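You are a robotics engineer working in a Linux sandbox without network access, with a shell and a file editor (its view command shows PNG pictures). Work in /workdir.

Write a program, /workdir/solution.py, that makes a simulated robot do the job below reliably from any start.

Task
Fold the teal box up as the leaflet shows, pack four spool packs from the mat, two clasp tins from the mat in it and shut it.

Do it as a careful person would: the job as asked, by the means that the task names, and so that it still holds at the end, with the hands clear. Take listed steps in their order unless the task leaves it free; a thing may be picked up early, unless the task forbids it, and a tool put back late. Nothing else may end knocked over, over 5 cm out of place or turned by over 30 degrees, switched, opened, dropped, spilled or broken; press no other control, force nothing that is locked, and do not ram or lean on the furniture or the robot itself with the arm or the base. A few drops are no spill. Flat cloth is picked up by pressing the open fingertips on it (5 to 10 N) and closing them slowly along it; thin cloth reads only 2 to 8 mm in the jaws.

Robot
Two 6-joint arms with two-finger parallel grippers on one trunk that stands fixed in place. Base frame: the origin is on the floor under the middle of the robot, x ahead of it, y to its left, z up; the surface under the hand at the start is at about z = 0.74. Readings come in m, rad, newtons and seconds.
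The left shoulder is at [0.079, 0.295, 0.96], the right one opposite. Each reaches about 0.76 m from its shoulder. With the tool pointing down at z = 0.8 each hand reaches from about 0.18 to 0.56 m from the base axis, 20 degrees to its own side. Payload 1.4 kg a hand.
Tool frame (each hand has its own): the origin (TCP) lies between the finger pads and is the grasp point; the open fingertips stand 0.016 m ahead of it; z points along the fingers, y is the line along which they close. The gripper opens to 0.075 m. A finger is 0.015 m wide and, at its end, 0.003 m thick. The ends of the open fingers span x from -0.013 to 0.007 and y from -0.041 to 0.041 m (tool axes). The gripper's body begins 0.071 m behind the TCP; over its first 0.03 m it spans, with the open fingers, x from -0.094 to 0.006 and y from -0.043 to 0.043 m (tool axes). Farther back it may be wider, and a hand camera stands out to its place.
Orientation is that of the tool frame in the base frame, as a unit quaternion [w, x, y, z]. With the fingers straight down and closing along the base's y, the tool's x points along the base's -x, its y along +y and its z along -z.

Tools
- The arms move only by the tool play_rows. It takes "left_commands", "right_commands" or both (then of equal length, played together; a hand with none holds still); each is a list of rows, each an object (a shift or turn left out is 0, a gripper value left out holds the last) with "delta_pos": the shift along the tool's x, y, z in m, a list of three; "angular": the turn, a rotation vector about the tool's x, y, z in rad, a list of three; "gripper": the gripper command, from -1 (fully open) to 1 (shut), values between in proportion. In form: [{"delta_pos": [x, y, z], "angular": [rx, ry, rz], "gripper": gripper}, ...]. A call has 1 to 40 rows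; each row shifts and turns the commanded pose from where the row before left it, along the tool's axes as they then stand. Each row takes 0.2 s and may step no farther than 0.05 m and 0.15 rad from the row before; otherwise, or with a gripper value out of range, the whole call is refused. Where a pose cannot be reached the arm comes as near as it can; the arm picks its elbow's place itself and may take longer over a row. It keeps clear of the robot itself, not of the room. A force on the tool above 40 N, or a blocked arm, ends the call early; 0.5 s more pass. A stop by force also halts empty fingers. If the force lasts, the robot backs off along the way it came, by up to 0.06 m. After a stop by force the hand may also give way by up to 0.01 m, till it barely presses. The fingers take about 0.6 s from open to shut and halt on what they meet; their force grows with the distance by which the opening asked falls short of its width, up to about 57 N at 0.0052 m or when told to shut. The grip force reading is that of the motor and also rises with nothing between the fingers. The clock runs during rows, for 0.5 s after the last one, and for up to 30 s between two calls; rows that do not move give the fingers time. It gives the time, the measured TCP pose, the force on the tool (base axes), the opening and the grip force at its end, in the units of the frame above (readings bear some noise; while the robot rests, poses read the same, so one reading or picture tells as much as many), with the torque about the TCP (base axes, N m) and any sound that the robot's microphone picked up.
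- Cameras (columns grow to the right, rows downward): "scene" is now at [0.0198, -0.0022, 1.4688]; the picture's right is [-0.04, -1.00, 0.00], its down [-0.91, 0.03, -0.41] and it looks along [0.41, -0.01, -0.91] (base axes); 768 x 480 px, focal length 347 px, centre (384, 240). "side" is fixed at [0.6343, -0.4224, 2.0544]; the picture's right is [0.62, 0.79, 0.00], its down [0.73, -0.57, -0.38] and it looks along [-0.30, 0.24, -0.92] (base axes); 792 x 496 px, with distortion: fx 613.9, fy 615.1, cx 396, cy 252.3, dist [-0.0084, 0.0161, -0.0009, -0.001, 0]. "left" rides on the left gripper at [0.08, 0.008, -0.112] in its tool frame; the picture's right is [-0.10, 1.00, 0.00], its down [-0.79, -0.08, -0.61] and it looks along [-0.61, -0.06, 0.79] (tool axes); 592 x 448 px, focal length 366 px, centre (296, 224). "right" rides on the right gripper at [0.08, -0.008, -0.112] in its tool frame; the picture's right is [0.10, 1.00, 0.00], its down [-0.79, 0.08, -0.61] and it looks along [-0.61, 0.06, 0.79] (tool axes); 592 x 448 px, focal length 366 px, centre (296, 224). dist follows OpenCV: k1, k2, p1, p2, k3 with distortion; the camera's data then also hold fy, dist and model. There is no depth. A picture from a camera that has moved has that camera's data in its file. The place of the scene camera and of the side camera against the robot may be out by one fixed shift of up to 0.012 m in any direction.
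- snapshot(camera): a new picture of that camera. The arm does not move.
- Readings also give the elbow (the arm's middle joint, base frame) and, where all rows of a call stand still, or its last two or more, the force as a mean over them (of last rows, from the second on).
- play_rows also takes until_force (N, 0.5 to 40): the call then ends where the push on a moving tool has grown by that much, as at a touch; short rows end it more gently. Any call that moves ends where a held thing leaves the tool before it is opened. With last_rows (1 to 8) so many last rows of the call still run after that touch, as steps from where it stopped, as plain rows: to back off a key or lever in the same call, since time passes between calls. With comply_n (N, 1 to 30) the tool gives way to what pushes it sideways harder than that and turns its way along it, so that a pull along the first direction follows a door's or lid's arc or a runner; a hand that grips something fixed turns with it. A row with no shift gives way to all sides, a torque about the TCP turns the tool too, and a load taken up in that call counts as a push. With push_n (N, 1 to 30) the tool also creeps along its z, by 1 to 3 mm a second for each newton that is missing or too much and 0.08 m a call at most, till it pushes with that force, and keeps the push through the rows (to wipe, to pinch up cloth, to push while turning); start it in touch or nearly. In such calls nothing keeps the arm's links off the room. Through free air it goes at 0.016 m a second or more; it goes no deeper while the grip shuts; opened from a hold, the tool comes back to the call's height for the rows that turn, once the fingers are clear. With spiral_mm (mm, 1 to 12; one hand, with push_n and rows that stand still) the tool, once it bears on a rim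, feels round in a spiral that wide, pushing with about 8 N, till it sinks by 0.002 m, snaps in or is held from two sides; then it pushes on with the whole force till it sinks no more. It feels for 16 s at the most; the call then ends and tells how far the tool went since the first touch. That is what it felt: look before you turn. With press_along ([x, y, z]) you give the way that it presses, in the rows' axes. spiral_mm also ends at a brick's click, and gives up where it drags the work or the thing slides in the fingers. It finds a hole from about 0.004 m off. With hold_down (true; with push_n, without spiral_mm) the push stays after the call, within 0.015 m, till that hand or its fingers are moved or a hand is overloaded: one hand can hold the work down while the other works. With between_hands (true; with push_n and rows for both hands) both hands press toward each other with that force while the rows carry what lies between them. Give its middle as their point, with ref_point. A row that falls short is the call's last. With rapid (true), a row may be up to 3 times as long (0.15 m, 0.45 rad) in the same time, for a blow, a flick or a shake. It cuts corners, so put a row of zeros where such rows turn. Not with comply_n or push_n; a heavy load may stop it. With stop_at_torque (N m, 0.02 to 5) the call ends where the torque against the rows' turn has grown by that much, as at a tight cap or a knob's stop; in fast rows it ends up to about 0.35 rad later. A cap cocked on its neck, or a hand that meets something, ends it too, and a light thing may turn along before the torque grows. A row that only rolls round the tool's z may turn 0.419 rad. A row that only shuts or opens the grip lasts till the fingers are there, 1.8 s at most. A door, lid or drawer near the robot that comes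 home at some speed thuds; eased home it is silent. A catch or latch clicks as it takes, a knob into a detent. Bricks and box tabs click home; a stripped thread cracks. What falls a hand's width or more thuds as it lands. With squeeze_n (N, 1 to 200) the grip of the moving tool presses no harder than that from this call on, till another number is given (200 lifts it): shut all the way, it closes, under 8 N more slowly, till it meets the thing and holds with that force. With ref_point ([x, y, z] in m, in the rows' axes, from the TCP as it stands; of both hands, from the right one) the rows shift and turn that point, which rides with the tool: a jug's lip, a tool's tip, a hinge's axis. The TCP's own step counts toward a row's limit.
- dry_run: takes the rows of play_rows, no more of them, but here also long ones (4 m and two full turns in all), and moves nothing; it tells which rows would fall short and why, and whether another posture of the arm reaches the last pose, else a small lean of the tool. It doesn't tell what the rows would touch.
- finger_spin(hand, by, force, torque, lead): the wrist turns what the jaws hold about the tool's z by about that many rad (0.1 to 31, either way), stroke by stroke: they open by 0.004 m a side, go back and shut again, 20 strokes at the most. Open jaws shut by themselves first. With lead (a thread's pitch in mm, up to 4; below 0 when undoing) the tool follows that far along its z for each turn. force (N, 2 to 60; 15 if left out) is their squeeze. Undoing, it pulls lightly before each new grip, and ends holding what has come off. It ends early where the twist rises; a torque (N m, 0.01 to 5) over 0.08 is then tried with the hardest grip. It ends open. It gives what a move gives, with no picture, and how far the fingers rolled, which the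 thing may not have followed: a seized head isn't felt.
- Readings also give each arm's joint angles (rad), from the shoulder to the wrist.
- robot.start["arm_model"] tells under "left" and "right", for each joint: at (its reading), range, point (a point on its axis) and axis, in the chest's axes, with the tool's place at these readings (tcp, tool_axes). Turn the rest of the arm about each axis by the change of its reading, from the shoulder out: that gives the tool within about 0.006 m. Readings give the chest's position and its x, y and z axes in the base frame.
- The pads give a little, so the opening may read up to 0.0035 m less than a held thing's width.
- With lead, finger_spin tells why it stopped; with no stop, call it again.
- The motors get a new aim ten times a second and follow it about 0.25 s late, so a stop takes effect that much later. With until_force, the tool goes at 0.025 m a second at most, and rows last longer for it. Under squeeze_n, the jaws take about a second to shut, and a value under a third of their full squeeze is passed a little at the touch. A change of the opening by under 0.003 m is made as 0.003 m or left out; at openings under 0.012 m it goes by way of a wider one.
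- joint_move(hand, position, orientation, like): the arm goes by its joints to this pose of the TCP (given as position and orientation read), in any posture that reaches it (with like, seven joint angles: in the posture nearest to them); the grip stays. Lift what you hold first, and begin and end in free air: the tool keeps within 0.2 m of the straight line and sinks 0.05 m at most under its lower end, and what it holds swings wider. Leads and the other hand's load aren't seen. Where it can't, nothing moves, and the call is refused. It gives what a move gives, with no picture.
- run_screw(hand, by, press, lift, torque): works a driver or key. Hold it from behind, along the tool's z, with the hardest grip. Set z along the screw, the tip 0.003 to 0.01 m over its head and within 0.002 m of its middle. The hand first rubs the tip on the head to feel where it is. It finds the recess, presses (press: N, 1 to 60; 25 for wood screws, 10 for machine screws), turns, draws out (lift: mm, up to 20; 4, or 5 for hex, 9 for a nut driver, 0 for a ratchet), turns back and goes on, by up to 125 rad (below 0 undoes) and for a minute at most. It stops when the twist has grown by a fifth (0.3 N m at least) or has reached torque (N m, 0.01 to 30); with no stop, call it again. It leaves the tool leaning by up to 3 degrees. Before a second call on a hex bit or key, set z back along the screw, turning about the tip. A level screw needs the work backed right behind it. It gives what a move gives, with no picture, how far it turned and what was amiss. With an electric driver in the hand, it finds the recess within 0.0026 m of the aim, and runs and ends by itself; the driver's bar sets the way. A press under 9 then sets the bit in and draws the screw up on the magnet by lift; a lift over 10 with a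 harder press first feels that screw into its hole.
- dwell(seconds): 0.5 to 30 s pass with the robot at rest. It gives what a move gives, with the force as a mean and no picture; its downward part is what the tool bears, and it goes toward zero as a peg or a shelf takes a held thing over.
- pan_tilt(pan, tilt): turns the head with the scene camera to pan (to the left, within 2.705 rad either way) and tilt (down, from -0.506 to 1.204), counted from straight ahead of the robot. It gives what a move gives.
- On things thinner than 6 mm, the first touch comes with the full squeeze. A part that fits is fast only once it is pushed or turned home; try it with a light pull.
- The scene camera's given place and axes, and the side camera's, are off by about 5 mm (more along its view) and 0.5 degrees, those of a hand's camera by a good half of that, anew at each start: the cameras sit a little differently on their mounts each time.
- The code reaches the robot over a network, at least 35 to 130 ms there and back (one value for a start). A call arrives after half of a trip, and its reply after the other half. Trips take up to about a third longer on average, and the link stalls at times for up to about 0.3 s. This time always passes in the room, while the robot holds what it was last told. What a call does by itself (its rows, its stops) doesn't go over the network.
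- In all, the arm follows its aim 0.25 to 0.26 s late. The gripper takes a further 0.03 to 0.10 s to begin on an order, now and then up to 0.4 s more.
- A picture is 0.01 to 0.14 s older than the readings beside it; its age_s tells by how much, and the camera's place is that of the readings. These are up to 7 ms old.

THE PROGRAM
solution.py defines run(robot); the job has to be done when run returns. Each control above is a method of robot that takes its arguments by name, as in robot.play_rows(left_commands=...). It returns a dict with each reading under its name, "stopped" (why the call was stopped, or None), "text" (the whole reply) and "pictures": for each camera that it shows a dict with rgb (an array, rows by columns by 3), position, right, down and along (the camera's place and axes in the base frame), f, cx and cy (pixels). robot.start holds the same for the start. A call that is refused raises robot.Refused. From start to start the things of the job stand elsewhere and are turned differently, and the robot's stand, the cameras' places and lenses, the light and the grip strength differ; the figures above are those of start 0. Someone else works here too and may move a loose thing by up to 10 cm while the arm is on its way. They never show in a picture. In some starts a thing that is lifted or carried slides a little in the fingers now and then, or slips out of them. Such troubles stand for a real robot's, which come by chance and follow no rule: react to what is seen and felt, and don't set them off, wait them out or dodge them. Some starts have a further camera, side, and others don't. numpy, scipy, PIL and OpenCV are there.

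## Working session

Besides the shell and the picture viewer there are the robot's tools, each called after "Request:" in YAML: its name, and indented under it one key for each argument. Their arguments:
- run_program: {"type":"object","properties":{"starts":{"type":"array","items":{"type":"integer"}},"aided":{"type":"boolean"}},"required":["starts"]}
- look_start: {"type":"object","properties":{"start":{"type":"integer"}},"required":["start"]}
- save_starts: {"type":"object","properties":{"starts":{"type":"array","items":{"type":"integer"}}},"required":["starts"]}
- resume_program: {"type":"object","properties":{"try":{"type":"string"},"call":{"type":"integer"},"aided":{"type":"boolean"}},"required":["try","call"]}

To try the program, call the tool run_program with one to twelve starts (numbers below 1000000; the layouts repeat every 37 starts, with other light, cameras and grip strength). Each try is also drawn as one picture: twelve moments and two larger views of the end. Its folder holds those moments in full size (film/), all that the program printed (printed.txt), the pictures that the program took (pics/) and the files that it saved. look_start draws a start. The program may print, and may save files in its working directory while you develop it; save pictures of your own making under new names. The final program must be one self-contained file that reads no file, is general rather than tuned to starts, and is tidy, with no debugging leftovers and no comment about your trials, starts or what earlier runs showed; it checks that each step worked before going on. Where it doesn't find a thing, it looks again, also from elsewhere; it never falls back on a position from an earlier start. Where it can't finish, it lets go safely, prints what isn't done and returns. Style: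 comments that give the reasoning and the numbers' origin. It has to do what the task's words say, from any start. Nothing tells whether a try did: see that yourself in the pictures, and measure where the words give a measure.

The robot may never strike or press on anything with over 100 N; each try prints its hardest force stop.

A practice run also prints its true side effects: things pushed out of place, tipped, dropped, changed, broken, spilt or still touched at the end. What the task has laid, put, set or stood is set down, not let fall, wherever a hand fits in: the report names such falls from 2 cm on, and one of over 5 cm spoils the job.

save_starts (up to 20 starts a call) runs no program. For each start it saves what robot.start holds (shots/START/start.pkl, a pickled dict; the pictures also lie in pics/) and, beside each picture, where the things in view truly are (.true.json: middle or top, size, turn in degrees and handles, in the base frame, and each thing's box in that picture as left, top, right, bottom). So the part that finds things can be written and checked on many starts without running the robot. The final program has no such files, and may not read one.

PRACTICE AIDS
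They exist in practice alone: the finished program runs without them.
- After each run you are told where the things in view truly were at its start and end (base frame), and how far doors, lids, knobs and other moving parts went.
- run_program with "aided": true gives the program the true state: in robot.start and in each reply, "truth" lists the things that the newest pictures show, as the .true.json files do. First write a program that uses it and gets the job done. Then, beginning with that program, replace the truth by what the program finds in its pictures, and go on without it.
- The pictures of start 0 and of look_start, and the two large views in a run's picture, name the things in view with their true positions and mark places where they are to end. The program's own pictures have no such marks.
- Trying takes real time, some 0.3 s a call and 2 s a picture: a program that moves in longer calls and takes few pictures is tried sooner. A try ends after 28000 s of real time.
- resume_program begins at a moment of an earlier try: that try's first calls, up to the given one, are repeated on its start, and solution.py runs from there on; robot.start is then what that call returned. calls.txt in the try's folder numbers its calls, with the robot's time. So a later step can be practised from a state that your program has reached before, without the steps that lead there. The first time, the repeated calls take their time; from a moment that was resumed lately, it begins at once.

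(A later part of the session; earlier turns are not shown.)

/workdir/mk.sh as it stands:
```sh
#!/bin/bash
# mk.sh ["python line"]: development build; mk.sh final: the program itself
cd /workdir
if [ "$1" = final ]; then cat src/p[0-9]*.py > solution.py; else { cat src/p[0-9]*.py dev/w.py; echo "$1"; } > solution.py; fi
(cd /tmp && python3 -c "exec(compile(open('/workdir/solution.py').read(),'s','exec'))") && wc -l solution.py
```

```bash
cd /workdir && cat src/p8*.py src/p9*.py
```

```text
# -------------------------------------------------------------------- packing

# Three rows on the base, from the back. The fingers fit beside each place, the wings and the flap pass
# outside them. The rows are close, so a pack is lowered a little ahead of its place and shoved back.
PLACES = [Item(kind, x, y, 0, BOARD) for kind, y in ((PACK, -0.057), (PACK, -0.01), (TIN, 0.042)) for x in (0.04, -0.04)]
SHOVE = {PACK.name: 0.008, TIN.name: 0}
OVER_ITEMS, OVER_WALLS = 0.046, 0.069  # heights of a carried item's foot: 0.012 over what it passes
LEANS = (0, 8, 16, 24, 32, 40, 47)

# heading: where the hand's camera points. The lean is the same all the way, so the item stays level.
Stance = namedtuple('Stance', 'margin item heading')
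Transfer = namedtuple('Transfer', 'score side lean start end')


def grip_on(item, heading, lean, gap, height=0):
    R = upright(np.r_[ray(heading), 0], lean)
    return Aim(np.array([item.x, item.y, TABLE + item.foot + 0.007 + height]) + R[:, 2] * (0.007, 0.007, 0), R, gap)


def loading():
    """Only ever planned, so that the box is slid to where one hand reaches all its places."""
    def stroke(hand):
        frame = Frame(0, 0, 0)
        for place in PLACES:
            hand.go([frame.inward(grip_on(place, 90 * hand.way.flip, hand.way.lean, 0.06, up)) for up in (0, 0.075)])

    ways = [Way(lean / 200, flip, lean) for flip in (1, -1) for lean in LEANS[:4]]
    return Step('packing', stroke, [ways], EITHER_HAND, {})


def ahead_of(bench, item):
    """Where an item that is to lie here gets lowered."""
    if item.foot != BOARD:
        return item
    x, y = ray(bench.box['yaw'] + 90) * SHOVE[item.kind.name]
    return item._replace(x=item.x + x, y=item.y + y)


def carry_aims(bench, lean, start, end):
    """As low as may be, so that an item that slips does not fall far."""
    swing, goal, aims = (end.heading - start.heading + 180) % 360 - 180, ahead_of(bench, end.item), []
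    for k in np.linspace(0, 1, 9):
        x, y = np.add(np.multiply(start.item[1:3], 1 - k), np.multiply(goal[1:3], k))
        height = OVER_WALLS if bench.from_base(np.array([x, y, TABLE])) < 0.08 else OVER_ITEMS
        aims.append(grip_on(goal._replace(x=x, y=y, foot=0), start.heading + swing * k, lean, 0, height))
    return aims


class Packer:
    """Finds out, for the table as it is now, how an item can get into the box."""

    def __init__(self, bench):
        self.bench = bench
        self.card = cKDTree(frame_of(bench.box).place(box_points(bench.box)))
        self.stowed = list(map(bench.on_table, bench.packed))

    def margin(self, side, aims, held):
        reach = joint_slack(self.bench.arms[side].rough(*map(np.array, list(zip(*aims))[:2]))).min() / 0.12
        if reach <= 0:
            return reach
        centres, radii = (np.concatenate(part) for part in zip(*map(hand_in_space, aims)))
        # The fingers are meant to come close to the base and to the table; the rest of the hand is not.
        high = centres[:, 2] > TABLE + 0.022
        room = np.min([self.bench.room(centres, held), np.where(high, self.card.query(centres)[0], 1),
                       np.where(radii > 0.012, centres[:, 2] - TABLE - MAT, 1)]
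                      + [from_item(item, centres) for item in self.stowed], axis=0)
        return min(reach, ((room - radii).min() + 0.002) / 0.008)

    def stances(self, side, lean, item, held):
        """The two best ways for a hand to stand to an item, or to the place where it is to lie."""
        free = item.kind is TIN and (item is held or item.foot != BOARD)
        gap, found = min(WIDE, item.kind.width + (0.02 if item is held else 0.008)), []
        for heading in item.yaw + (np.arange(0, 360, 20) if free else np.array([90, -90])):
            aims = [grip_on(item, heading, lean, gap, height) for height in (0, 0.075)]
            found.append(Stance(self.margin(side, aims, held), item, heading))
        return sorted((stance for stance in found if stance.margin > 0), key=lambda stance: -stance.margin)[:2]

    def transfer(self, item, goals, held=None):
        """The best way to take an item to one of these places, or None."""
        options = [Transfer(worth(min(start.margin, end.margin)) - lean / 200, side, lean, start, end)
                   for side, lean in product(SIDES, LEANS) for start in self.stances(side, lean, item, held or item)
                   for goal in goals for end in self.stances(side, lean, goal, held or item)]
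        for option in sorted(options, key=lambda option: -option.score):
            aims = [aim._replace(gap=item.kind.width) for aim in carry_aims(self.bench, *option[2:])]
            if self.margin(option.side, aims, held or item) > 0.1:
                return option
        return None

    def places_for(self, item):
        """The free places in the hindmost row that is not full, if that row is for its kind."""
        free = [place for place in PLACES
                if all(np.hypot(place.x - other.x, place.y - other.y) > 0.03 for other in self.bench.packed)]
        own = [place for place in free if place.kind is item.kind]
        return [self.bench.on_table(place) for place in own if place.y == own[0].y]

    def stopover(self, item, least):
        """A transfer to a free spot from which one of the hands can take the item on into the box."""
        bench = self.bench
        spots = np.array([(x, y, TABLE) for x, y in product(np.arange(0.28, 0.6, 0.02), np.arange(-0.2, 0.26, 0.02))])
        low = spots + UP * 0.01
        clear = np.min([bench.room(low, item) - 0.055, self.card.query(low)[0] - 0.07, bench.from_base(spots) - 0.07,
                        spots[:, 0] - bench.edge - 0.04, abs(bench.from_mat(spots)) - 0.025], axis=0) > 0
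        for x, y, _ in sorted(spots[clear], key=lambda spot: np.hypot(spot[0] - 0.25, spot[1]))[:24:3]:
            for yaw in (90, 60, 120)[:1 if item.kind is TIN else 3]:
                there = item._replace(x=x, y=y, yaw=yaw, foot=bench.foot_at(x, y))
                first = self.transfer(item, [there])
                second = first and self.transfer(there, self.places_for(item), item)
                if second and min(first.score, second.score) > least:
                    return first
        return None

    def next_transfer(self):
        """Packs before tins, as they lie behind them; the easiest first."""
        for kind, _ in ORDER:
            items = sorted((item for item in self.bench.items if item.kind is kind), key=lambda item: item.x)
            direct = [option for item in items for option in [self.transfer(item, self.places_for(item))] if option]
            best = max(direct, key=lambda option: option.score, default=None)
            if best and best.score > 0.2:
                return best
            for item in items:
                option = self.stopover(item, best.score + 0.15 if best else -1)
                if option:
                    return option
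            if best:
                return best
        return None


def move_item(bench, transfer):
    _, side, lean, start, end = transfer
    arm, kind = bench.arms[side], start.item.kind

    def go(aims, **options):
        bench.rig.go({side: aims}, **options)

    def lower(item, heading, gap, **options):
        """Gives the item shifted by what the hand was found to be off, just above the others."""
        go([grip_on(item, heading, lean, gap, 0.036)], speed=0.01, **options)
        miss = 0.7 * (arm.pose().p - arm.goal.p)
        item = item._replace(x=item.x - miss[0], y=item.y - miss[1], foot=item.foot - miss[2])
        go([grip_on(item, heading, lean, gap, height) for height in (0.03, 0)], speed=0.006, **options)
        return item

    def check_grip():
        if abs(arm.opening - kind.width + 0.001) > 0.006:
            raise Setback(f'the {kind.name} is not squarely in the jaws')

    def set_down(stance):
        ahead = ahead_of(bench, stance.item)
        item = lower(ahead, stance.heading, 0, carrying=True)
        item = item._replace(x=item.x + stance.item.x - ahead.x, y=item.y + stance.item.y - ahead.y)
        go([grip_on(item, stance.heading, lean, 0)], speed=0.004, carrying=True)
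        arm.gap = arm.opening
        aim = grip_on(item, stance.heading, lean, min(WIDE, arm.opening + 0.009))
        go([aim] * 3 + [raised(aim, 0.075)], speed=0.012, squeeze_n=200)

    over = grip_on(start.item, start.heading, lean, WIDE, 0.04)
    bench.travel(side, arm.solve(over._replace(p=over.p - over.R[:, 2] * 0.04)), WIDE)
    bench.rig.sync(side)
    seen, contrast = pinpoint(bench.hand_view(arm, bench.picture(side), arm.links()), start.item, 0.016)
    if contrast < kind.least:
        raise Setback(f'the {kind.name} is no longer where it was')
    start = start._replace(item=seen, heading=start.heading + (seen.yaw - start.item.yaw) * (kind is PACK))
    go([grip_on(lower(seen, start.heading, min(WIDE, kind.width + 0.02)), start.heading, lean, 0)] * 4,
       closing=1, squeeze_n=20)
    check_grip()
    try:
        go(carry_aims(bench, lean, start, end), speed=0.018, carrying=True)
        check_grip()
        set_down(end)
    except Setback:
        if arm.opening > 0.02 and arm.gap == 0:  # still held: put it back rather than let it fall
            p, R = arm.pose()[:2]
            here = Stance(0, seen._replace(x=p[0], y=p[1]), bearing(R[:, 0]))
            go(carry_aims(bench, lean, here, start), speed=0.012, carrying=True)
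            set_down(start)
        raise


# -------------------------------------------------------------------- the job

WALLS, WINGS = ([f'{end} {part}' for end in ENDS] for part in ('wall', 'wing'))
EARS = [f'{end} {which} ear' for which in ('front', 'back') for end in ENDS]


def perform(bench, step, choice, wary):
    cast = []
    cast += [Hand(bench, side, way, cast, wary) for side, way in zip(choice.cast, choice.ways)]
    try:
        step.stroke(*cast)
        done = True
    except Setback as setback:
        print(f'{step.name}: {setback}')
        bench.back_off()
        done = False
    bench.look(step.leaves if done or any(hand.worked for hand in cast) else None)
    return done or any(hand.worked for hand in cast)


def keep_at(bench, due, what):
    """Do the steps that due(state, tries) lists, in any order, till it lists none.

    tries counts for each step how often in a row it has been done to little avail.
    """
    tries, slides, wary = Counter(), 0, True
    for _ in range(60):
        steps = due(bench.box, tries)
        if not steps:
            return
        if max(tries.values(), default=0) > 9:
            break
        step, choice = plan(bench, steps, may_move=slides < 4)
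        if choice.cast is None:
            break
        before = bench.box
        wary = perform(bench, step, choice, wary)
        slides = slides + 1 if step not in steps else 0
        if wary and step in steps:
            gained = sum(bench.box[name] - before[name] for name, angle in step.leaves.items() if angle >= 0)
            tries[step.name] = 0 if gained > 8 and before.get(step.name, 90) < 60 else tries[step.name] + 1
            if gained < 2.5:
                bench.misses.append((step.name, choice))
    raise GiveUp(what)


def calibrate(bench):
    """Has to be done anew if the blank was moved meanwhile."""
    for arm in bench.arms.values():
        for _ in range(3):
            before = pose_of(bench.box)
            fits = bench.calibrate(arm)
            bench.look()
            if fits and remoteness(pose_of(bench.box), before) < 0.005:
                break
        else:
            raise GiveUp(f'the {arm.side} arm cannot be calibrated')


def raise_sides(bench):
    """They cannot be bent again once the ears are in, and the front only locks if they stand well."""
    keep_at(bench, lambda state, tries: [outer_panel(name, state, tries[name]) for name in WALLS
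                                         if state[name] < 85 - 1.5 * tries[name]], 'the side walls are not up')


def fold_ears(bench):
    keep_at(bench, lambda state, tries: [fold_ear(name, state, tries[name]) for name in EARS
                                         if state[name] < 82 - 3 * tries[name]], 'the ears are not folded in')


def lock_front(bench):
    def due(state, tries):
        wall, top, inner = (state[name] for name in ('front wall', 'wall top', 'inner wall'))
        if wall > 80 and top + inner > 155:
            locked = bench.rig.heard.count('click') >= 2 or tries['tabs'] >= 2
            return [] if locked and wall > 85 and top + inner > 168 else [seat_front(state)]
        if top < 20 and wall < 20:
            return [crease_wall_top(state)]
        return [tuck_front(state) if top > 45 - 4 * tries['front wall'] else fold_front_over(state)]

    keep_at(bench, due, 'the front wall is not locked')


def crease_lid(bench):
    """The wings and the flap can only be bent while the table backs the lid."""
    keep_at(bench, lambda state, tries: [outer_panel(name, state, tries[name]) for name in WINGS + ['flap']
                                         if state[name] < (52 if name == 'flap' else 85 - tries[name])],
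            'the wings and the flap are not folded')


def raise_back(bench):
    keep_at(bench, lambda state, tries: [raise_back_wall(state)] if state['back wall'] < 25 else [],
            'the back wall is not up')


def pack(bench):
    for _ in range(40):
        if len(bench.packed) == len(PLACES):
            return
        step, choice = plan(bench, [loading()], may_move=True)
        if choice.cast is None:
            break
        if step.name != 'packing':
            perform(bench, step, choice, False)
            continue
        transfer = Packer(bench).next_transfer()
        if transfer is None:
            bench.misses += [(step.name, choice)] * 3
            bench.look()
            continue
        try:
            move_item(bench, transfer)
            if transfer.end.item.foot == BOARD:
                bench.packed.append(bench.in_box(transfer.end.item))
        except Setback as setback:
            print(f'{transfer.start.item.kind.name}: {setback}')
            bench.back_off()
        bench.look()
    raise GiveUp(f'only {len(bench.packed)} of the {len(PLACES)} items are packed')


def shut(bench):
    def due(state, tries):
        down = state['back wall'] > 80 and state['back wall'] + state['lid'] > 174
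        return [] if down else [shut_lid(state, bench.packed)]

    keep_at(bench, due, 'the lid is not shut')


STAGES = [Bench.survey, calibrate, raise_sides, fold_ears, lock_front, crease_lid, raise_back, pack, shut]


def run(robot):
    bench = Bench(robot)
    try:
        for stage in STAGES:
            stage(bench)
        print('The box is folded, packed and shut.')
    except (GiveUp, Setback, robot.Refused) as reason:
        bench.back_off()
        print(f'Not done: {reason}.')
```

```bash
cd /workdir && cat src/p5*.py; cat dev/w.py
```

```text
# ---------------------------------------------------------------------- bench

ORDER = [(PACK, 4), (TIN, 2)]
HEAD_PANS, HEAD_TILT = (-0.15, 0.25, -0.55), 1.08  # the first one shows the table between both shoulders
# What to expect of an arm's errors (task: 2 to 6 degrees, some mm); the shoulder always hangs a little.
USUAL_ERRORS = np.r_[0, -0.02, np.zeros(13)]
ERROR_SPREAD = np.repeat([0.06, 0.02, 0.01, 0.004], [6, 3, 3, 3])
REPEAT_SPREAD = np.repeat([0.003, 0.0009], 3)  # play and friction leave this much (rad, m) of a pose to chance


def hand_in_space(aim):
    balls = hand_balls(aim.gap)
    return aim.p + balls[:, :3] @ aim.R.T, balls[:, 3]


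class Bench:
    """The table and what is on it, as the pictures have shown it, and the arms' ways over it."""

    def __init__(self, robot):
        self.robot, self.rig = robot, Rig(robot)
        self.arms = self.rig.arms
        self.eye = np.zeros(3), np.eye(3)  # the head camera's shift and turn from where it is said to be
        self.box, self.items, self.packed = None, [], []
        self.misses = []  # the steps that did not work, and how they were tried
        self.edge = self.leaflet = self.mat = self.pan = None

    # Pictures

    def picture(self, camera):
        return self.robot.snapshot(camera=camera)['pictures'][camera]

    def turn_head(self, pan):
        self.rig.take(self.robot.pan_tilt(pan=pan, tilt=HEAD_TILT))

    def head_view(self):
        view = View(self.picture('scene'))
        view.place, view.axes = view.place + self.eye[0], view.axes @ self.eye[1]
        for side, arm in self.arms.items():
            view.hide_balls(*arm_balls(side, arm.true_angles(arm.q)))
            view.hide_balls(*hand_in_space(arm.pose()))
            view.hide_balls(np.linspace(*forward(side, arm.q)[2][1:3], 7), np.full(7, 0.045))
        return self.hide_others(view)

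    def hand_view(self, arm, picture, q, shrink=1):
        view = View(picture, *arm.lens_at(q), shrink)
        p, R = arm.tips_at(q)[:2]
        outline = np.array([(-0.006, 0.006), (0.012, 0.006), (0.045, -0.075), (-0.006, -0.075)])
        for s in (-1, 1):
            view.hide_polygon(p + np.c_[np.full(4, 0.012), s * (outline[:, 0] + arm.opening / 2), outline[:, 1]] @ R.T)
        view.known[int(0.72 * len(view.known)):] = 0  # the gripper's rail
        return self.hide_others(view)

    def hide_others(self, view):
        """The leaflet's drawings are teal too, and packed items cover the card."""
        if self.leaflet is not None:
            foot, right, left = self.leaflet
            view.hide_polygon(np.array([(foot + 0.12 * up, y, TABLE + up) for y, up in (
                (right, 0.012), (left, 0.012), (left, 0.4), (right, 0.4))]))
        for item in self.packed:
            view.hide_balls(frame_of(self.box).place([(item.x, item.y, 0.018)]), [0.03])
        return view

    # The first look

    def survey(self):
        self.rig.swing({side: [PARKED[side]] for side in SIDES})
        for self.pan in HEAD_PANS:
            self.turn_head(self.pan)
            view = self.head_view()
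            self.box = search_box(view, dict.fromkeys(HINGED, 0), range(-180, 180, 30))
            if self.box and view.overlap(self.box)[0] > 0.8:
                break
        else:
            raise GiveUp('the flat blank is not to be seen')
        place, axes = view.place, view.axes
        view.crop_to(frame_of(self.box).place(box_points(self.box)), 8)
        fit_camera(view, self.box, (2, 2, 1, 1, 1), (0.009, 0.007))
        self.eye = view.place - place, axes.T @ view.axes
        self.find_furniture(view)
        self.find_items(view)
        self.find_mat(view)

    def find_furniture(self, view):
        x, y = self.box['x'], self.box['y']
        # The table's edge runs along y: it is the first step in colour that most columns share.
        xs = np.arange(x - 0.05, 0.17, -0.002)
        top = cv2.GaussianBlur(view.from_above(view.rgb, xs, y + np.arange(-0.38, 0.38, 0.002)).astype(float), (0, 0), 1)
        steps = np.median(abs(top[4:] - top[:-4]).sum(axis=2), axis=1)
        self.edge = xs[3:][np.argmax(np.r_[steps, 99] > 40)]
        # The leaflet's foot is 0.033 nearer than its lowest drawings seem to lie on the table.
        count, labels, stats, _ = cv2.connectedComponentsWithStats((view.teal > 0.5).astype(np.uint8))
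        areas = stats[1:, cv2.CC_STAT_AREA]
        drawings = [view.on_level(np.argwhere(labels == k + 1)[:, ::-1])
                    for k in range(count - 1) if 40 < areas[k] < areas.max() / 4]
        lowest = sorted((d for d in drawings if d[:, 0].min() > x + 0.15), key=lambda d: d[:, 0].min())[:3]
        if lowest:
            points = np.vstack(lowest)
            self.leaflet = points[:, 0].min() - 0.033, points[:, 1].min() - 0.06, points[:, 1].max() + 0.09

    def find_mat(self, view):
        """It lies under the items, whose rows run along it."""
        if len(self.items) > 3:
            places = np.array([item[1:3] for item in self.items])
            along = np.linalg.svd(places - places.mean(axis=0))[2][0]
            mat = Item(DARK_MAT, *places.mean(axis=0), bearing(along) + 90, 0)
            self.mat = pinpoint(view, pinpoint(view, mat, 0.04)[0], 0.012)[0]

    def find_items(self, view):
        """The items that are not yet in the box."""
        far = self.leaflet[0] + 0.06 if self.leaflet else 0.8
        xs, ys = np.arange(self.edge, far, 0.004), np.arange(self.box['y'] - 0.1, 0.45, 0.004)
        self.items, taken = [], list(map(self.on_table, self.packed))
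        for kind, count in ORDER:
            count -= sum(item.kind is kind for item in self.packed)
            self.items += find(view, kind, count, xs, ys, self.foot_at, taken + self.items) if count else []

    def on_table(self, item):
        """An item of the box's frame in the base frame."""
        x, y, _ = frame_of(self.box).place((item.x, item.y, 0))
        return item._replace(x=x, y=y, yaw=item.yaw + self.box['yaw'])

    def in_box(self, item):
        x, y, _ = frame_of(self.box).local((item.x, item.y, TABLE))
        return item._replace(x=x, y=y, yaw=item.yaw - self.box['yaw'])

    # Room

    def from_mat(self, points):
        if self.mat is None:
            return np.ones(points.shape[:-1])
        return (abs(Frame(*self.mat[1:4]).local(points)[..., :2]) - MAT_HALF).max(axis=-1)

    def from_base(self, points):
        return (abs(frame_of(self.box).local(points)[..., :2]) - (SIDE_HINGE, FRONT_HINGE)).max(axis=-1)

    def foot_at(self, x, y):
        point = np.array([x, y, TABLE])
        return MAT if self.from_mat(point) < 0 else BOARD if self.from_base(point) < 0 else 0

    def footing(self, points):
        """How far points are from leaving the bare table."""
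        return np.minimum(points[..., 0] - self.edge, self.from_mat(points))

    def room(self, points, but=None):
        """Distance from the robot's body (as dry_run shows it), the leaflet and the loose items."""
        x, y, z = np.moveaxis(points, -1, 0)
        room = np.minimum(np.maximum(x - 0.16, abs(z - 0.822) - 0.023), np.maximum(x - 0.09, z - 0.85))
        if self.leaflet:
            foot, right, left = self.leaflet
            room = np.minimum(room, np.maximum(foot + 0.12 * (z - TABLE) - x, np.maximum(right - y, y - left)))
        for item in self.items:
            if item is not but:
                room = np.minimum(room, from_item(item, points))
        return room

    # Moving through free air

    def travel(self, side, q, gap=None, states=(), wanted=0.02):
        """Swing an arm to a posture, by way of higher ones if the straight way is not clear."""
        arm, other = self.arms[side], self.arms[SIDES[side == 'left']]
        card = cKDTree(np.vstack([frame_of(state).place(box_points(state)) for state in (self.box, *states)]))
        others = [arm_balls(other.side, posture) for posture in (other.q_sent, other.true_angles(other.q))]
        span = max(arm.gap, gap or 0)

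        def clearance(posture):
            centres, radii = hand_in_space(arm.tips_at(posture)._replace(gap=span))
            room = np.minimum(self.room(centres), np.minimum(card.query(centres)[0], centres[:, 2] - TABLE))
            return min((room - radii).min(), *(apart(arm_balls(side, posture), balls) for balls in others))

        def vias(posture):
            p, R = arm.tips_at(posture)[:2]
            inward = (SHOULDER[side] - p) * (1, 1, 0)
            higher = [arm.rough(p + UP * up + inward * back, R) for up, back in ((0.05, 0), (0.1, 0.1), (0.17, 0.2))]
            tucked = np.r_[posture[0], -0.25, 0.05, 1.4, 0, posture[5]]
            return [[]] + [[via] for via in higher if joint_slack(via) > 0] + [[tucked]]

        def length(route):
            return np.linalg.norm(np.diff([arm.q_wanted] + route, axis=0) * (3, 3, 3, 1, 1, 0.5), axis=1).sum()

        def least(route):
            return min(clearance(between) for a, b in zip([arm.q_wanted] + route, route)
                       for between in np.linspace(a, b, int(abs(b - a).max() / 0.07) + 3)[1:])

        wanted = min(wanted, clearance(arm.q_wanted) - 0.002, clearance(q) - 0.002)
        tried = []
        for route in sorted((a + b + [q] for a, b in product(vias(arm.q_wanted), vias(q))), key=length):
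            tried.append((least(route), route))
            if tried[-1][0] >= wanted:
                break
        self.rig.swing({side: max(tried, key=lambda pair: pair[0])[1]}, gap)

    def park(self, states=()):
        """The hand that is nearer to its own side goes first."""
        for side in sorted(SIDES, key=lambda side: abs(self.arms[side].q[0] - PARKED[side][0])):
            if abs(self.arms[side].q_wanted - PARKED[side]).max() > 0.01:
                self.travel(side, PARKED[side], states=states, wanted=0.03)
                self.rig.sync(side)

    def back_off(self):
        """After a stroke went wrong: let go, and draw the fingers out the way they point."""
        for side, arm in self.arms.items():
            p, R = arm.pose()[:2]
            if p[2] < TABLE + 0.2:
                arm.settle()
                arm.gap = arm.opening
                for aim in (Aim(p, R, min(WIDE, arm.opening + 0.03)), Aim(p - R[:, 2] * 0.04 + UP * 0.01, R),
                            Aim(p - R[:, 2] * 0.05 + UP * 0.06, R)):
                    try:
                        self.rig.go({side: [aim]}, squeeze_n=200)
                    except Setback:
                        continue

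    # Keeping track of the box

    def look(self, expected=None):
        """Park and fit the box anew; expected: the angles that the last stroke was to leave."""
        before, self.box = self.box, {**self.box, **(expected or {})}
        moved = {name: before[name] for name in expected or () if name in PANELS}
        self.park([before])
        for pan in (self.pan, *HEAD_PANS):
            if pan != self.pan:
                self.turn_head(pan)
            view = self.head_view()
            state = refit_box(view, self.box, moved)
            if view.overlap(state)[0] < 0.85:
                found = search_box(view, state, state['yaw'] + np.array([-40, -20, 0, 20, 40]))
                state = min(state, refit_box(view, found or state, {name: before[name] for name in HINGED}),
                            key=lambda fit: misfit_of(view, fit))
            if pan != self.pan:
                self.turn_head(self.pan)
            if view.overlap(state)[0] > 0.7:
                self.box = state
                self.find_items(view)
                return view
        raise GiveUp('the box is not to be seen')

    def box_shift(self):
        """How far the box is from where it was, seen past the arms."""
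        view = self.head_view()
        view.crop_to(frame_of(self.box).place(box_points(self.box)), 48)
        found = fit_box(view, self.box, {'x': 0.03, 'y': 0.03, 'yaw': 10}, (8, 8, 8, 4, 4, 2, 2))
        return np.hypot(found['x'] - self.box['x'], found['y'] - self.box['y'])

    # Calibration

    def sighting_postures(self, arm, count):
        """Postures, as unlike as may be, from which the hand camera sees many corners of the blank."""
        chance, n = np.random.default_rng(0), 8000
        p = np.c_[chance.uniform(0.25, 0.6, n), self.box['y'] + chance.uniform(-0.3, 0.5, n),
                  TABLE + chance.uniform(0.075, 0.15, n)]
        R = (Rotation.from_rotvec(chance.uniform(-0.75, 0.75, (n, 3)) * (1, 1, 0))
             * Rotation.from_rotvec(chance.uniform(-np.pi, np.pi, (n, 1)) * UP)).as_matrix() @ upright(-X)
        q, balls = arm.rough(p, R), hand_balls(0)
        centres = p[:, None] + balls[:, :3] @ R.transpose(0, 2, 1)
        # As yet the hand may be 0.03 from where it is thought to be.
        free = (np.minimum(self.room(centres) - 0.035, centres[..., 2] - TABLE - 0.065) - balls[:, 3]).min(axis=1) > 0
        corners = frame_of(self.box).place(np.vstack([np.pad(panel.outline[panel.cut], ((0, 0), (0, 1)))
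                                                      for panel in PANELS.values()]))
        seen = (corners - (p + R @ (LENS_PLACE[arm.side] - UP * TIP))[:, None]) @ (R @ LENS_AXES[arm.side])
        across, down = (seen[..., k] / np.maximum(seen[..., 2], 0.001) for k in (0, 1))
        in_view = ((abs(across) < 0.75) & (down > -0.56) & (down < np.minimum(0.2, 0.8 * abs(across) - 0.2))
                   & (seen[..., 2] < 0.45)).sum(axis=1) * (free & (joint_slack(q) > 0.15))
        q, weights = q[in_view >= min(14, in_view.max() * 0.7)], np.array([2, 2, 2, 1, 1, 0.7])
        chosen = [q[np.linalg.norm(q[:, 4:], axis=1).argmin()]]
        while len(chosen) < count:
            chosen.append(q[cdist(q * weights, np.array(chosen) * weights).min(axis=1).argmax()])
        for k in range(1, count):  # on to the nearest each time
            chosen[k:] = sorted(chosen[k:], key=lambda posture: abs(posture - chosen[k - 1]).max())
        return chosen

    def calibrate(self, arm):
        """Fit the arm's errors to where its camera is found to be, over the flat blank."""
        def sight(q, picture, cells):
            view = self.hand_view(arm, picture, q, shrink=2)
            view.crop_to(frame_of(self.box).place(box_points(self.box)), 40)
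            spread = np.linalg.inv(fit_camera(view, self.box, cells)) + np.diag(REPEAT_SPREAD ** 2)
            return q, view.place, view.axes, np.linalg.cholesky(np.linalg.inv(spread)).T

        def misses(errors):
            return np.array([weight @ np.r_[rotvec(lens[1].T @ axes), place - lens[0]]
                             for q, place, axes, weight in sightings for lens in [arm.lens_at(q, errors)]])

        def residuals(errors):
            miss = misses(errors)
            damping = (1 + np.square(miss).sum(axis=1, keepdims=True) / 20) ** 0.35  # a bad fit counts less
            return np.r_[(miss / damping).ravel(), (errors - USUAL_ERRORS) / ERROR_SPREAD]

        def update():
            arm.errors = least_squares(residuals, arm.errors, x_scale=ERROR_SPREAD, max_nfev=15).x

        shots, sightings = [], []
        for q in self.sighting_postures(arm, 16):
            self.travel(arm.side, q, gap=0, wanted=0.045)
            shots.append((arm.links(), self.picture(arm.side)))
            sightings.append(sight(*shots[-1], (8, 8, 8, 8, 4, 4, 2)))
            update()
        sightings = [sight(*shot, (4, 2, 2, 1, 1)) for shot in shots]
        update()
        self.park()
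        return np.median(np.linalg.norm(misses(arm.errors), axis=1)) < 8


# ---- development wrapper (never part of the final program)
import pickle,sys,time,glob,traceback,builtins
np.set_printoptions(precision=3,suppress=True,linewidth=250)
RESUME=None; STOP=None; FIRST=None
LOGF=open('log.txt','a'); G={'n':0,'stage':0,'last':{},'t0':time.time(),'steps':[],'off':None,'known':{}}
def log(*a): builtins.print(*a,file=LOGF,flush=True)
def print(*a): log('PRINT',*a); builtins.print(G['n'],*[str(x)[:110] for x in a])
AB={'far wall':'fW','near wall':'nW','far front ear':'ffe','near front ear':'nfe','far back ear':'fbe','near back ear':'nbe','front wall':'FW','wall top':'wt','inner wall':'iw','back wall':'BW','lid':'lid','flap':'fl','far wing':'fg','near wing':'ng'}
def truth():
    T={t['name'][9:]:t for t in G['last'].get('truth',[]) if t['name'].startswith('teal box')}; s={}
    for k,t in T.items():
        if k=='': s.update(x=t['centre'][0],y=t['centre'][1],yaw=t['yaw']%360-180,tilt=t.get('tilt',0))
        elif 'now' in t: s[k.replace('left side','far wall').replace('right side','near wall').replace('left','far').replace('right','near').replace('lid w','w').replace('lid f','f')]=t['now']
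    for k,v in s.items(): G['known'][k]=v
    return {**{k:v for k,v in G['known'].items() if k in AB},**s}
def show(s):
    if not s: return ''
    return ('[%.0f %.0f %.0f%s] '%(s['x']*1e3,s['y']*1e3,s['yaw'],' T%d'%s['tilt'] if s.get('tilt') else '') if 'x' in s else '')+' '.join('%s=%.0f'%(a,s[k]) for k,a in AB.items() if abs(s.get(k,0))>1.5)
class Spy:
    def __init__(s,r): s.r=r; s.start=r.start; s.Refused=r.Refused; G['last']=r.start
    def __getattr__(s,k):
        def f(**kw):
            G['n']+=1
            try: r=getattr(s.r,k)(**kw)
            except s.Refused as e: log(G['n'],'REFUSED',k,str(e)[:200]); raise
            G['last']={**G['last'],**r}; truth()
            if r.get('stopped') or r.get('heard'): log(G['n'],'   !',r.get('stopped'),r.get('heard'))
            return r
        return f
def wrap(cls,name):
    def deco(g):
        f=getattr(cls,name); setattr(cls,name,lambda *a,**k:g(f,*a,**k))
    return deco
@wrap(Rig,'play')
def _(f,rig,steps,**o):
    fr=sys._getframe(2); names=[]
    while fr and len(names)<2:
        if fr.f_code.co_name not in('<lambda>','_','go','swing','lead'): names.append('%s:%d'%(fr.f_code.co_name,fr.f_lineno))
        fr=fr.f_back
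    try: f(rig,steps,**o)
    finally:
        b=G['bench']; out=[]; R=frame_of(b.box).R if b.box else np.eye(3)
        for side in steps:
            a=rig.arms[side]; p=a.pose().p; t=frame_of(b.box).local(p) if b.box else p
            lag=(np.linalg.norm(a.commanded[0]-a.reading[0])*1e3,np.linalg.norm(rotvec(a.commanded[1]@a.reading[1].T))*100)
            out.append(('lag%.0f/%.0f '%lag if lag[0]>60 or lag[1]>20 else '')+'%s(%s) e(%s) g%.1f/%.0f F(%s)'%(side[0].upper(),*(' '.join('%.0f'%x for x in v) for v in(t*1e3,(p-a.goal.p)@R*1e3)),a.opening*1e3,a.grip,' '.join('%.0f'%x for x in np.array(G['last'][side+'_wrist_force'])@R)))
        log(G['n'],'%.0fs'%G['last'].get('clock',0),'<'.join(names),*out,show(truth()) if not names[0].startswith('travel') else '')
def save(b):
    d={k:v for k,v in b.__dict__.items() if k not in('robot','rig','arms','items','packed','mat','misses')}
    flat=lambda it:it and (it.kind.name,)+tuple(it[1:])
    arms={s:{k:(tuple(v) if isinstance(v,Aim) else v) for k,v in a.__dict__.items()} for s,a in b.arms.items()}
    pickle.dump((d,arms,b.rig.heard,[list(map(flat,l)) for l in(b.items,b.packed,[b.mat])],G['stage'],G['off']),open('state%d.pkl'%G['n'],'wb'))
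def restore(b,file):
    d,arms,b.rig.heard,lists,G['stage'],G['off']=pickle.load(open(file,'rb')); b.__dict__.update(d); K={k.name:k for k in(PACK,TIN,DARK_MAT)}
    b.items,b.packed,(b.mat,)=[[it and Item(K[it[0]],*it[1:]) for it in l] for l in lists]
    for s,a in b.arms.items(): a.__dict__.update(arms[s]); a.goal=Aim(*a.goal)
@wrap(Bench,'look')
def _(f,b,expected=None):
    t0=time.time(); before=b.box; v=f(b,expected); T=truth(); d={}
    if 'x' in T:
        if G['off'] is None: G['off']={k:b.box[k]-T[k] for k in('x','y','yaw')}
        d={k:b.box[k]-T[k]-G['off'].get(k,0) for k in T if k in b.box}
    log(G['n'],'LOOK',show(b.box),'| err',show(d),'| items',len(b.items),len(b.packed),'ov %.2f'%v.overlap(b.box)[0],'%.0fs/%.0fs'%(time.time()-t0,time.time()-G['t0']))
    if b.packed or G['stage']==7:
        log('   est',[(i.kind.name[0],round(i.x*1e3),round(i.y*1e3),round(i.yaw)) for i in b.items])
        if 'x' in T: log('   true',[(t['name'][0],*(round(float(x)*1e3) for x in frame_of(T).local(np.array([*t['centre'][:2],t['foot_top_z'][0]]))),round((t['yaw']-T['yaw']+90)%180-90),t.get('tilt')) for t in G['last']['truth'] if t['name'] in('spool pack','clasp tin')])
    pickle.dump((b.box,T,G['off'],dict(before=before,expected=expected,png=cv2.imencode('.png',v.rgb)[1],known=cv2.imencode('.png',v.known.astype(np.uint8))[1],f=v.f,centre=v.centre,place=v.place,axes=v.axes)),open('look%d.pkl'%G['n'],'wb')); save(b); return v
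@wrap(Bench,'calibrate')
def _(f,b,arm):
    r=f(b,arm); log('CAL',arm.side,r,np.degrees(arm.errors[:6]).round(1),(arm.errors[6:9]*1e3).round(1)); return r
def perform(b,step,choice,wary,f=perform):
    log('STEP',step.name,'m=%.2f s=%.2f'%(choice.margin,choice.score),'/'.join('%s%+d,%d'%(c[0],w.flip,w.lean) for c,w in zip(choice.cast,choice.ways)),show(step.leaves))
    r=f(b,step,choice,wary); G['steps'].append(AB.get(step.name,step.name[0])+('%.0f'%b.box[step.name] if step.name in b.box else '')); return r
def move_item(b,t,f=move_item):
    log('ITEM',t.start.item.kind.name,t.side,t.lean,'s=%.2f'%t.score,np.array(t.start.item[1:]),t.start.heading,'->',np.array(t.end.item[1:]),t.end.heading); G['steps'].append('i'+t.side[0]); f(b,t)
def run(robot):
    G['bench']=b=Bench(Spy(robot))
    if RESUME:
        key=(round(robot.start['clock'])); 
        for run_,n in RESUME:
            restore(b,glob.glob(f'/workdir/runs/{run_}*/state{n}.pkl')[0]); G['n']=n
    try:
        for G['stage'] in range(G['stage'] if FIRST is None else FIRST,len(STAGES) if STOP is None else STOP):
            log('STAGE',STAGES[G['stage']].__name__); STAGES[G['stage']](b)
        print('DONE')
    except (GiveUp,Setback,robot.Refused) as reason:
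        b.back_off(); print(f'Not done: {reason}.')
    except Exception:
        log(traceback.format_exc()); builtins.print(traceback.format_exc()[-400:])
    log('STEPS',*G['steps']); builtins.print(*G['steps'],'|',show(b.box),'%.0fs'%(time.time()-G['t0']))
```

```bash
cd /workdir && ./mk.sh ""
```

```text
2305 solution.py
```

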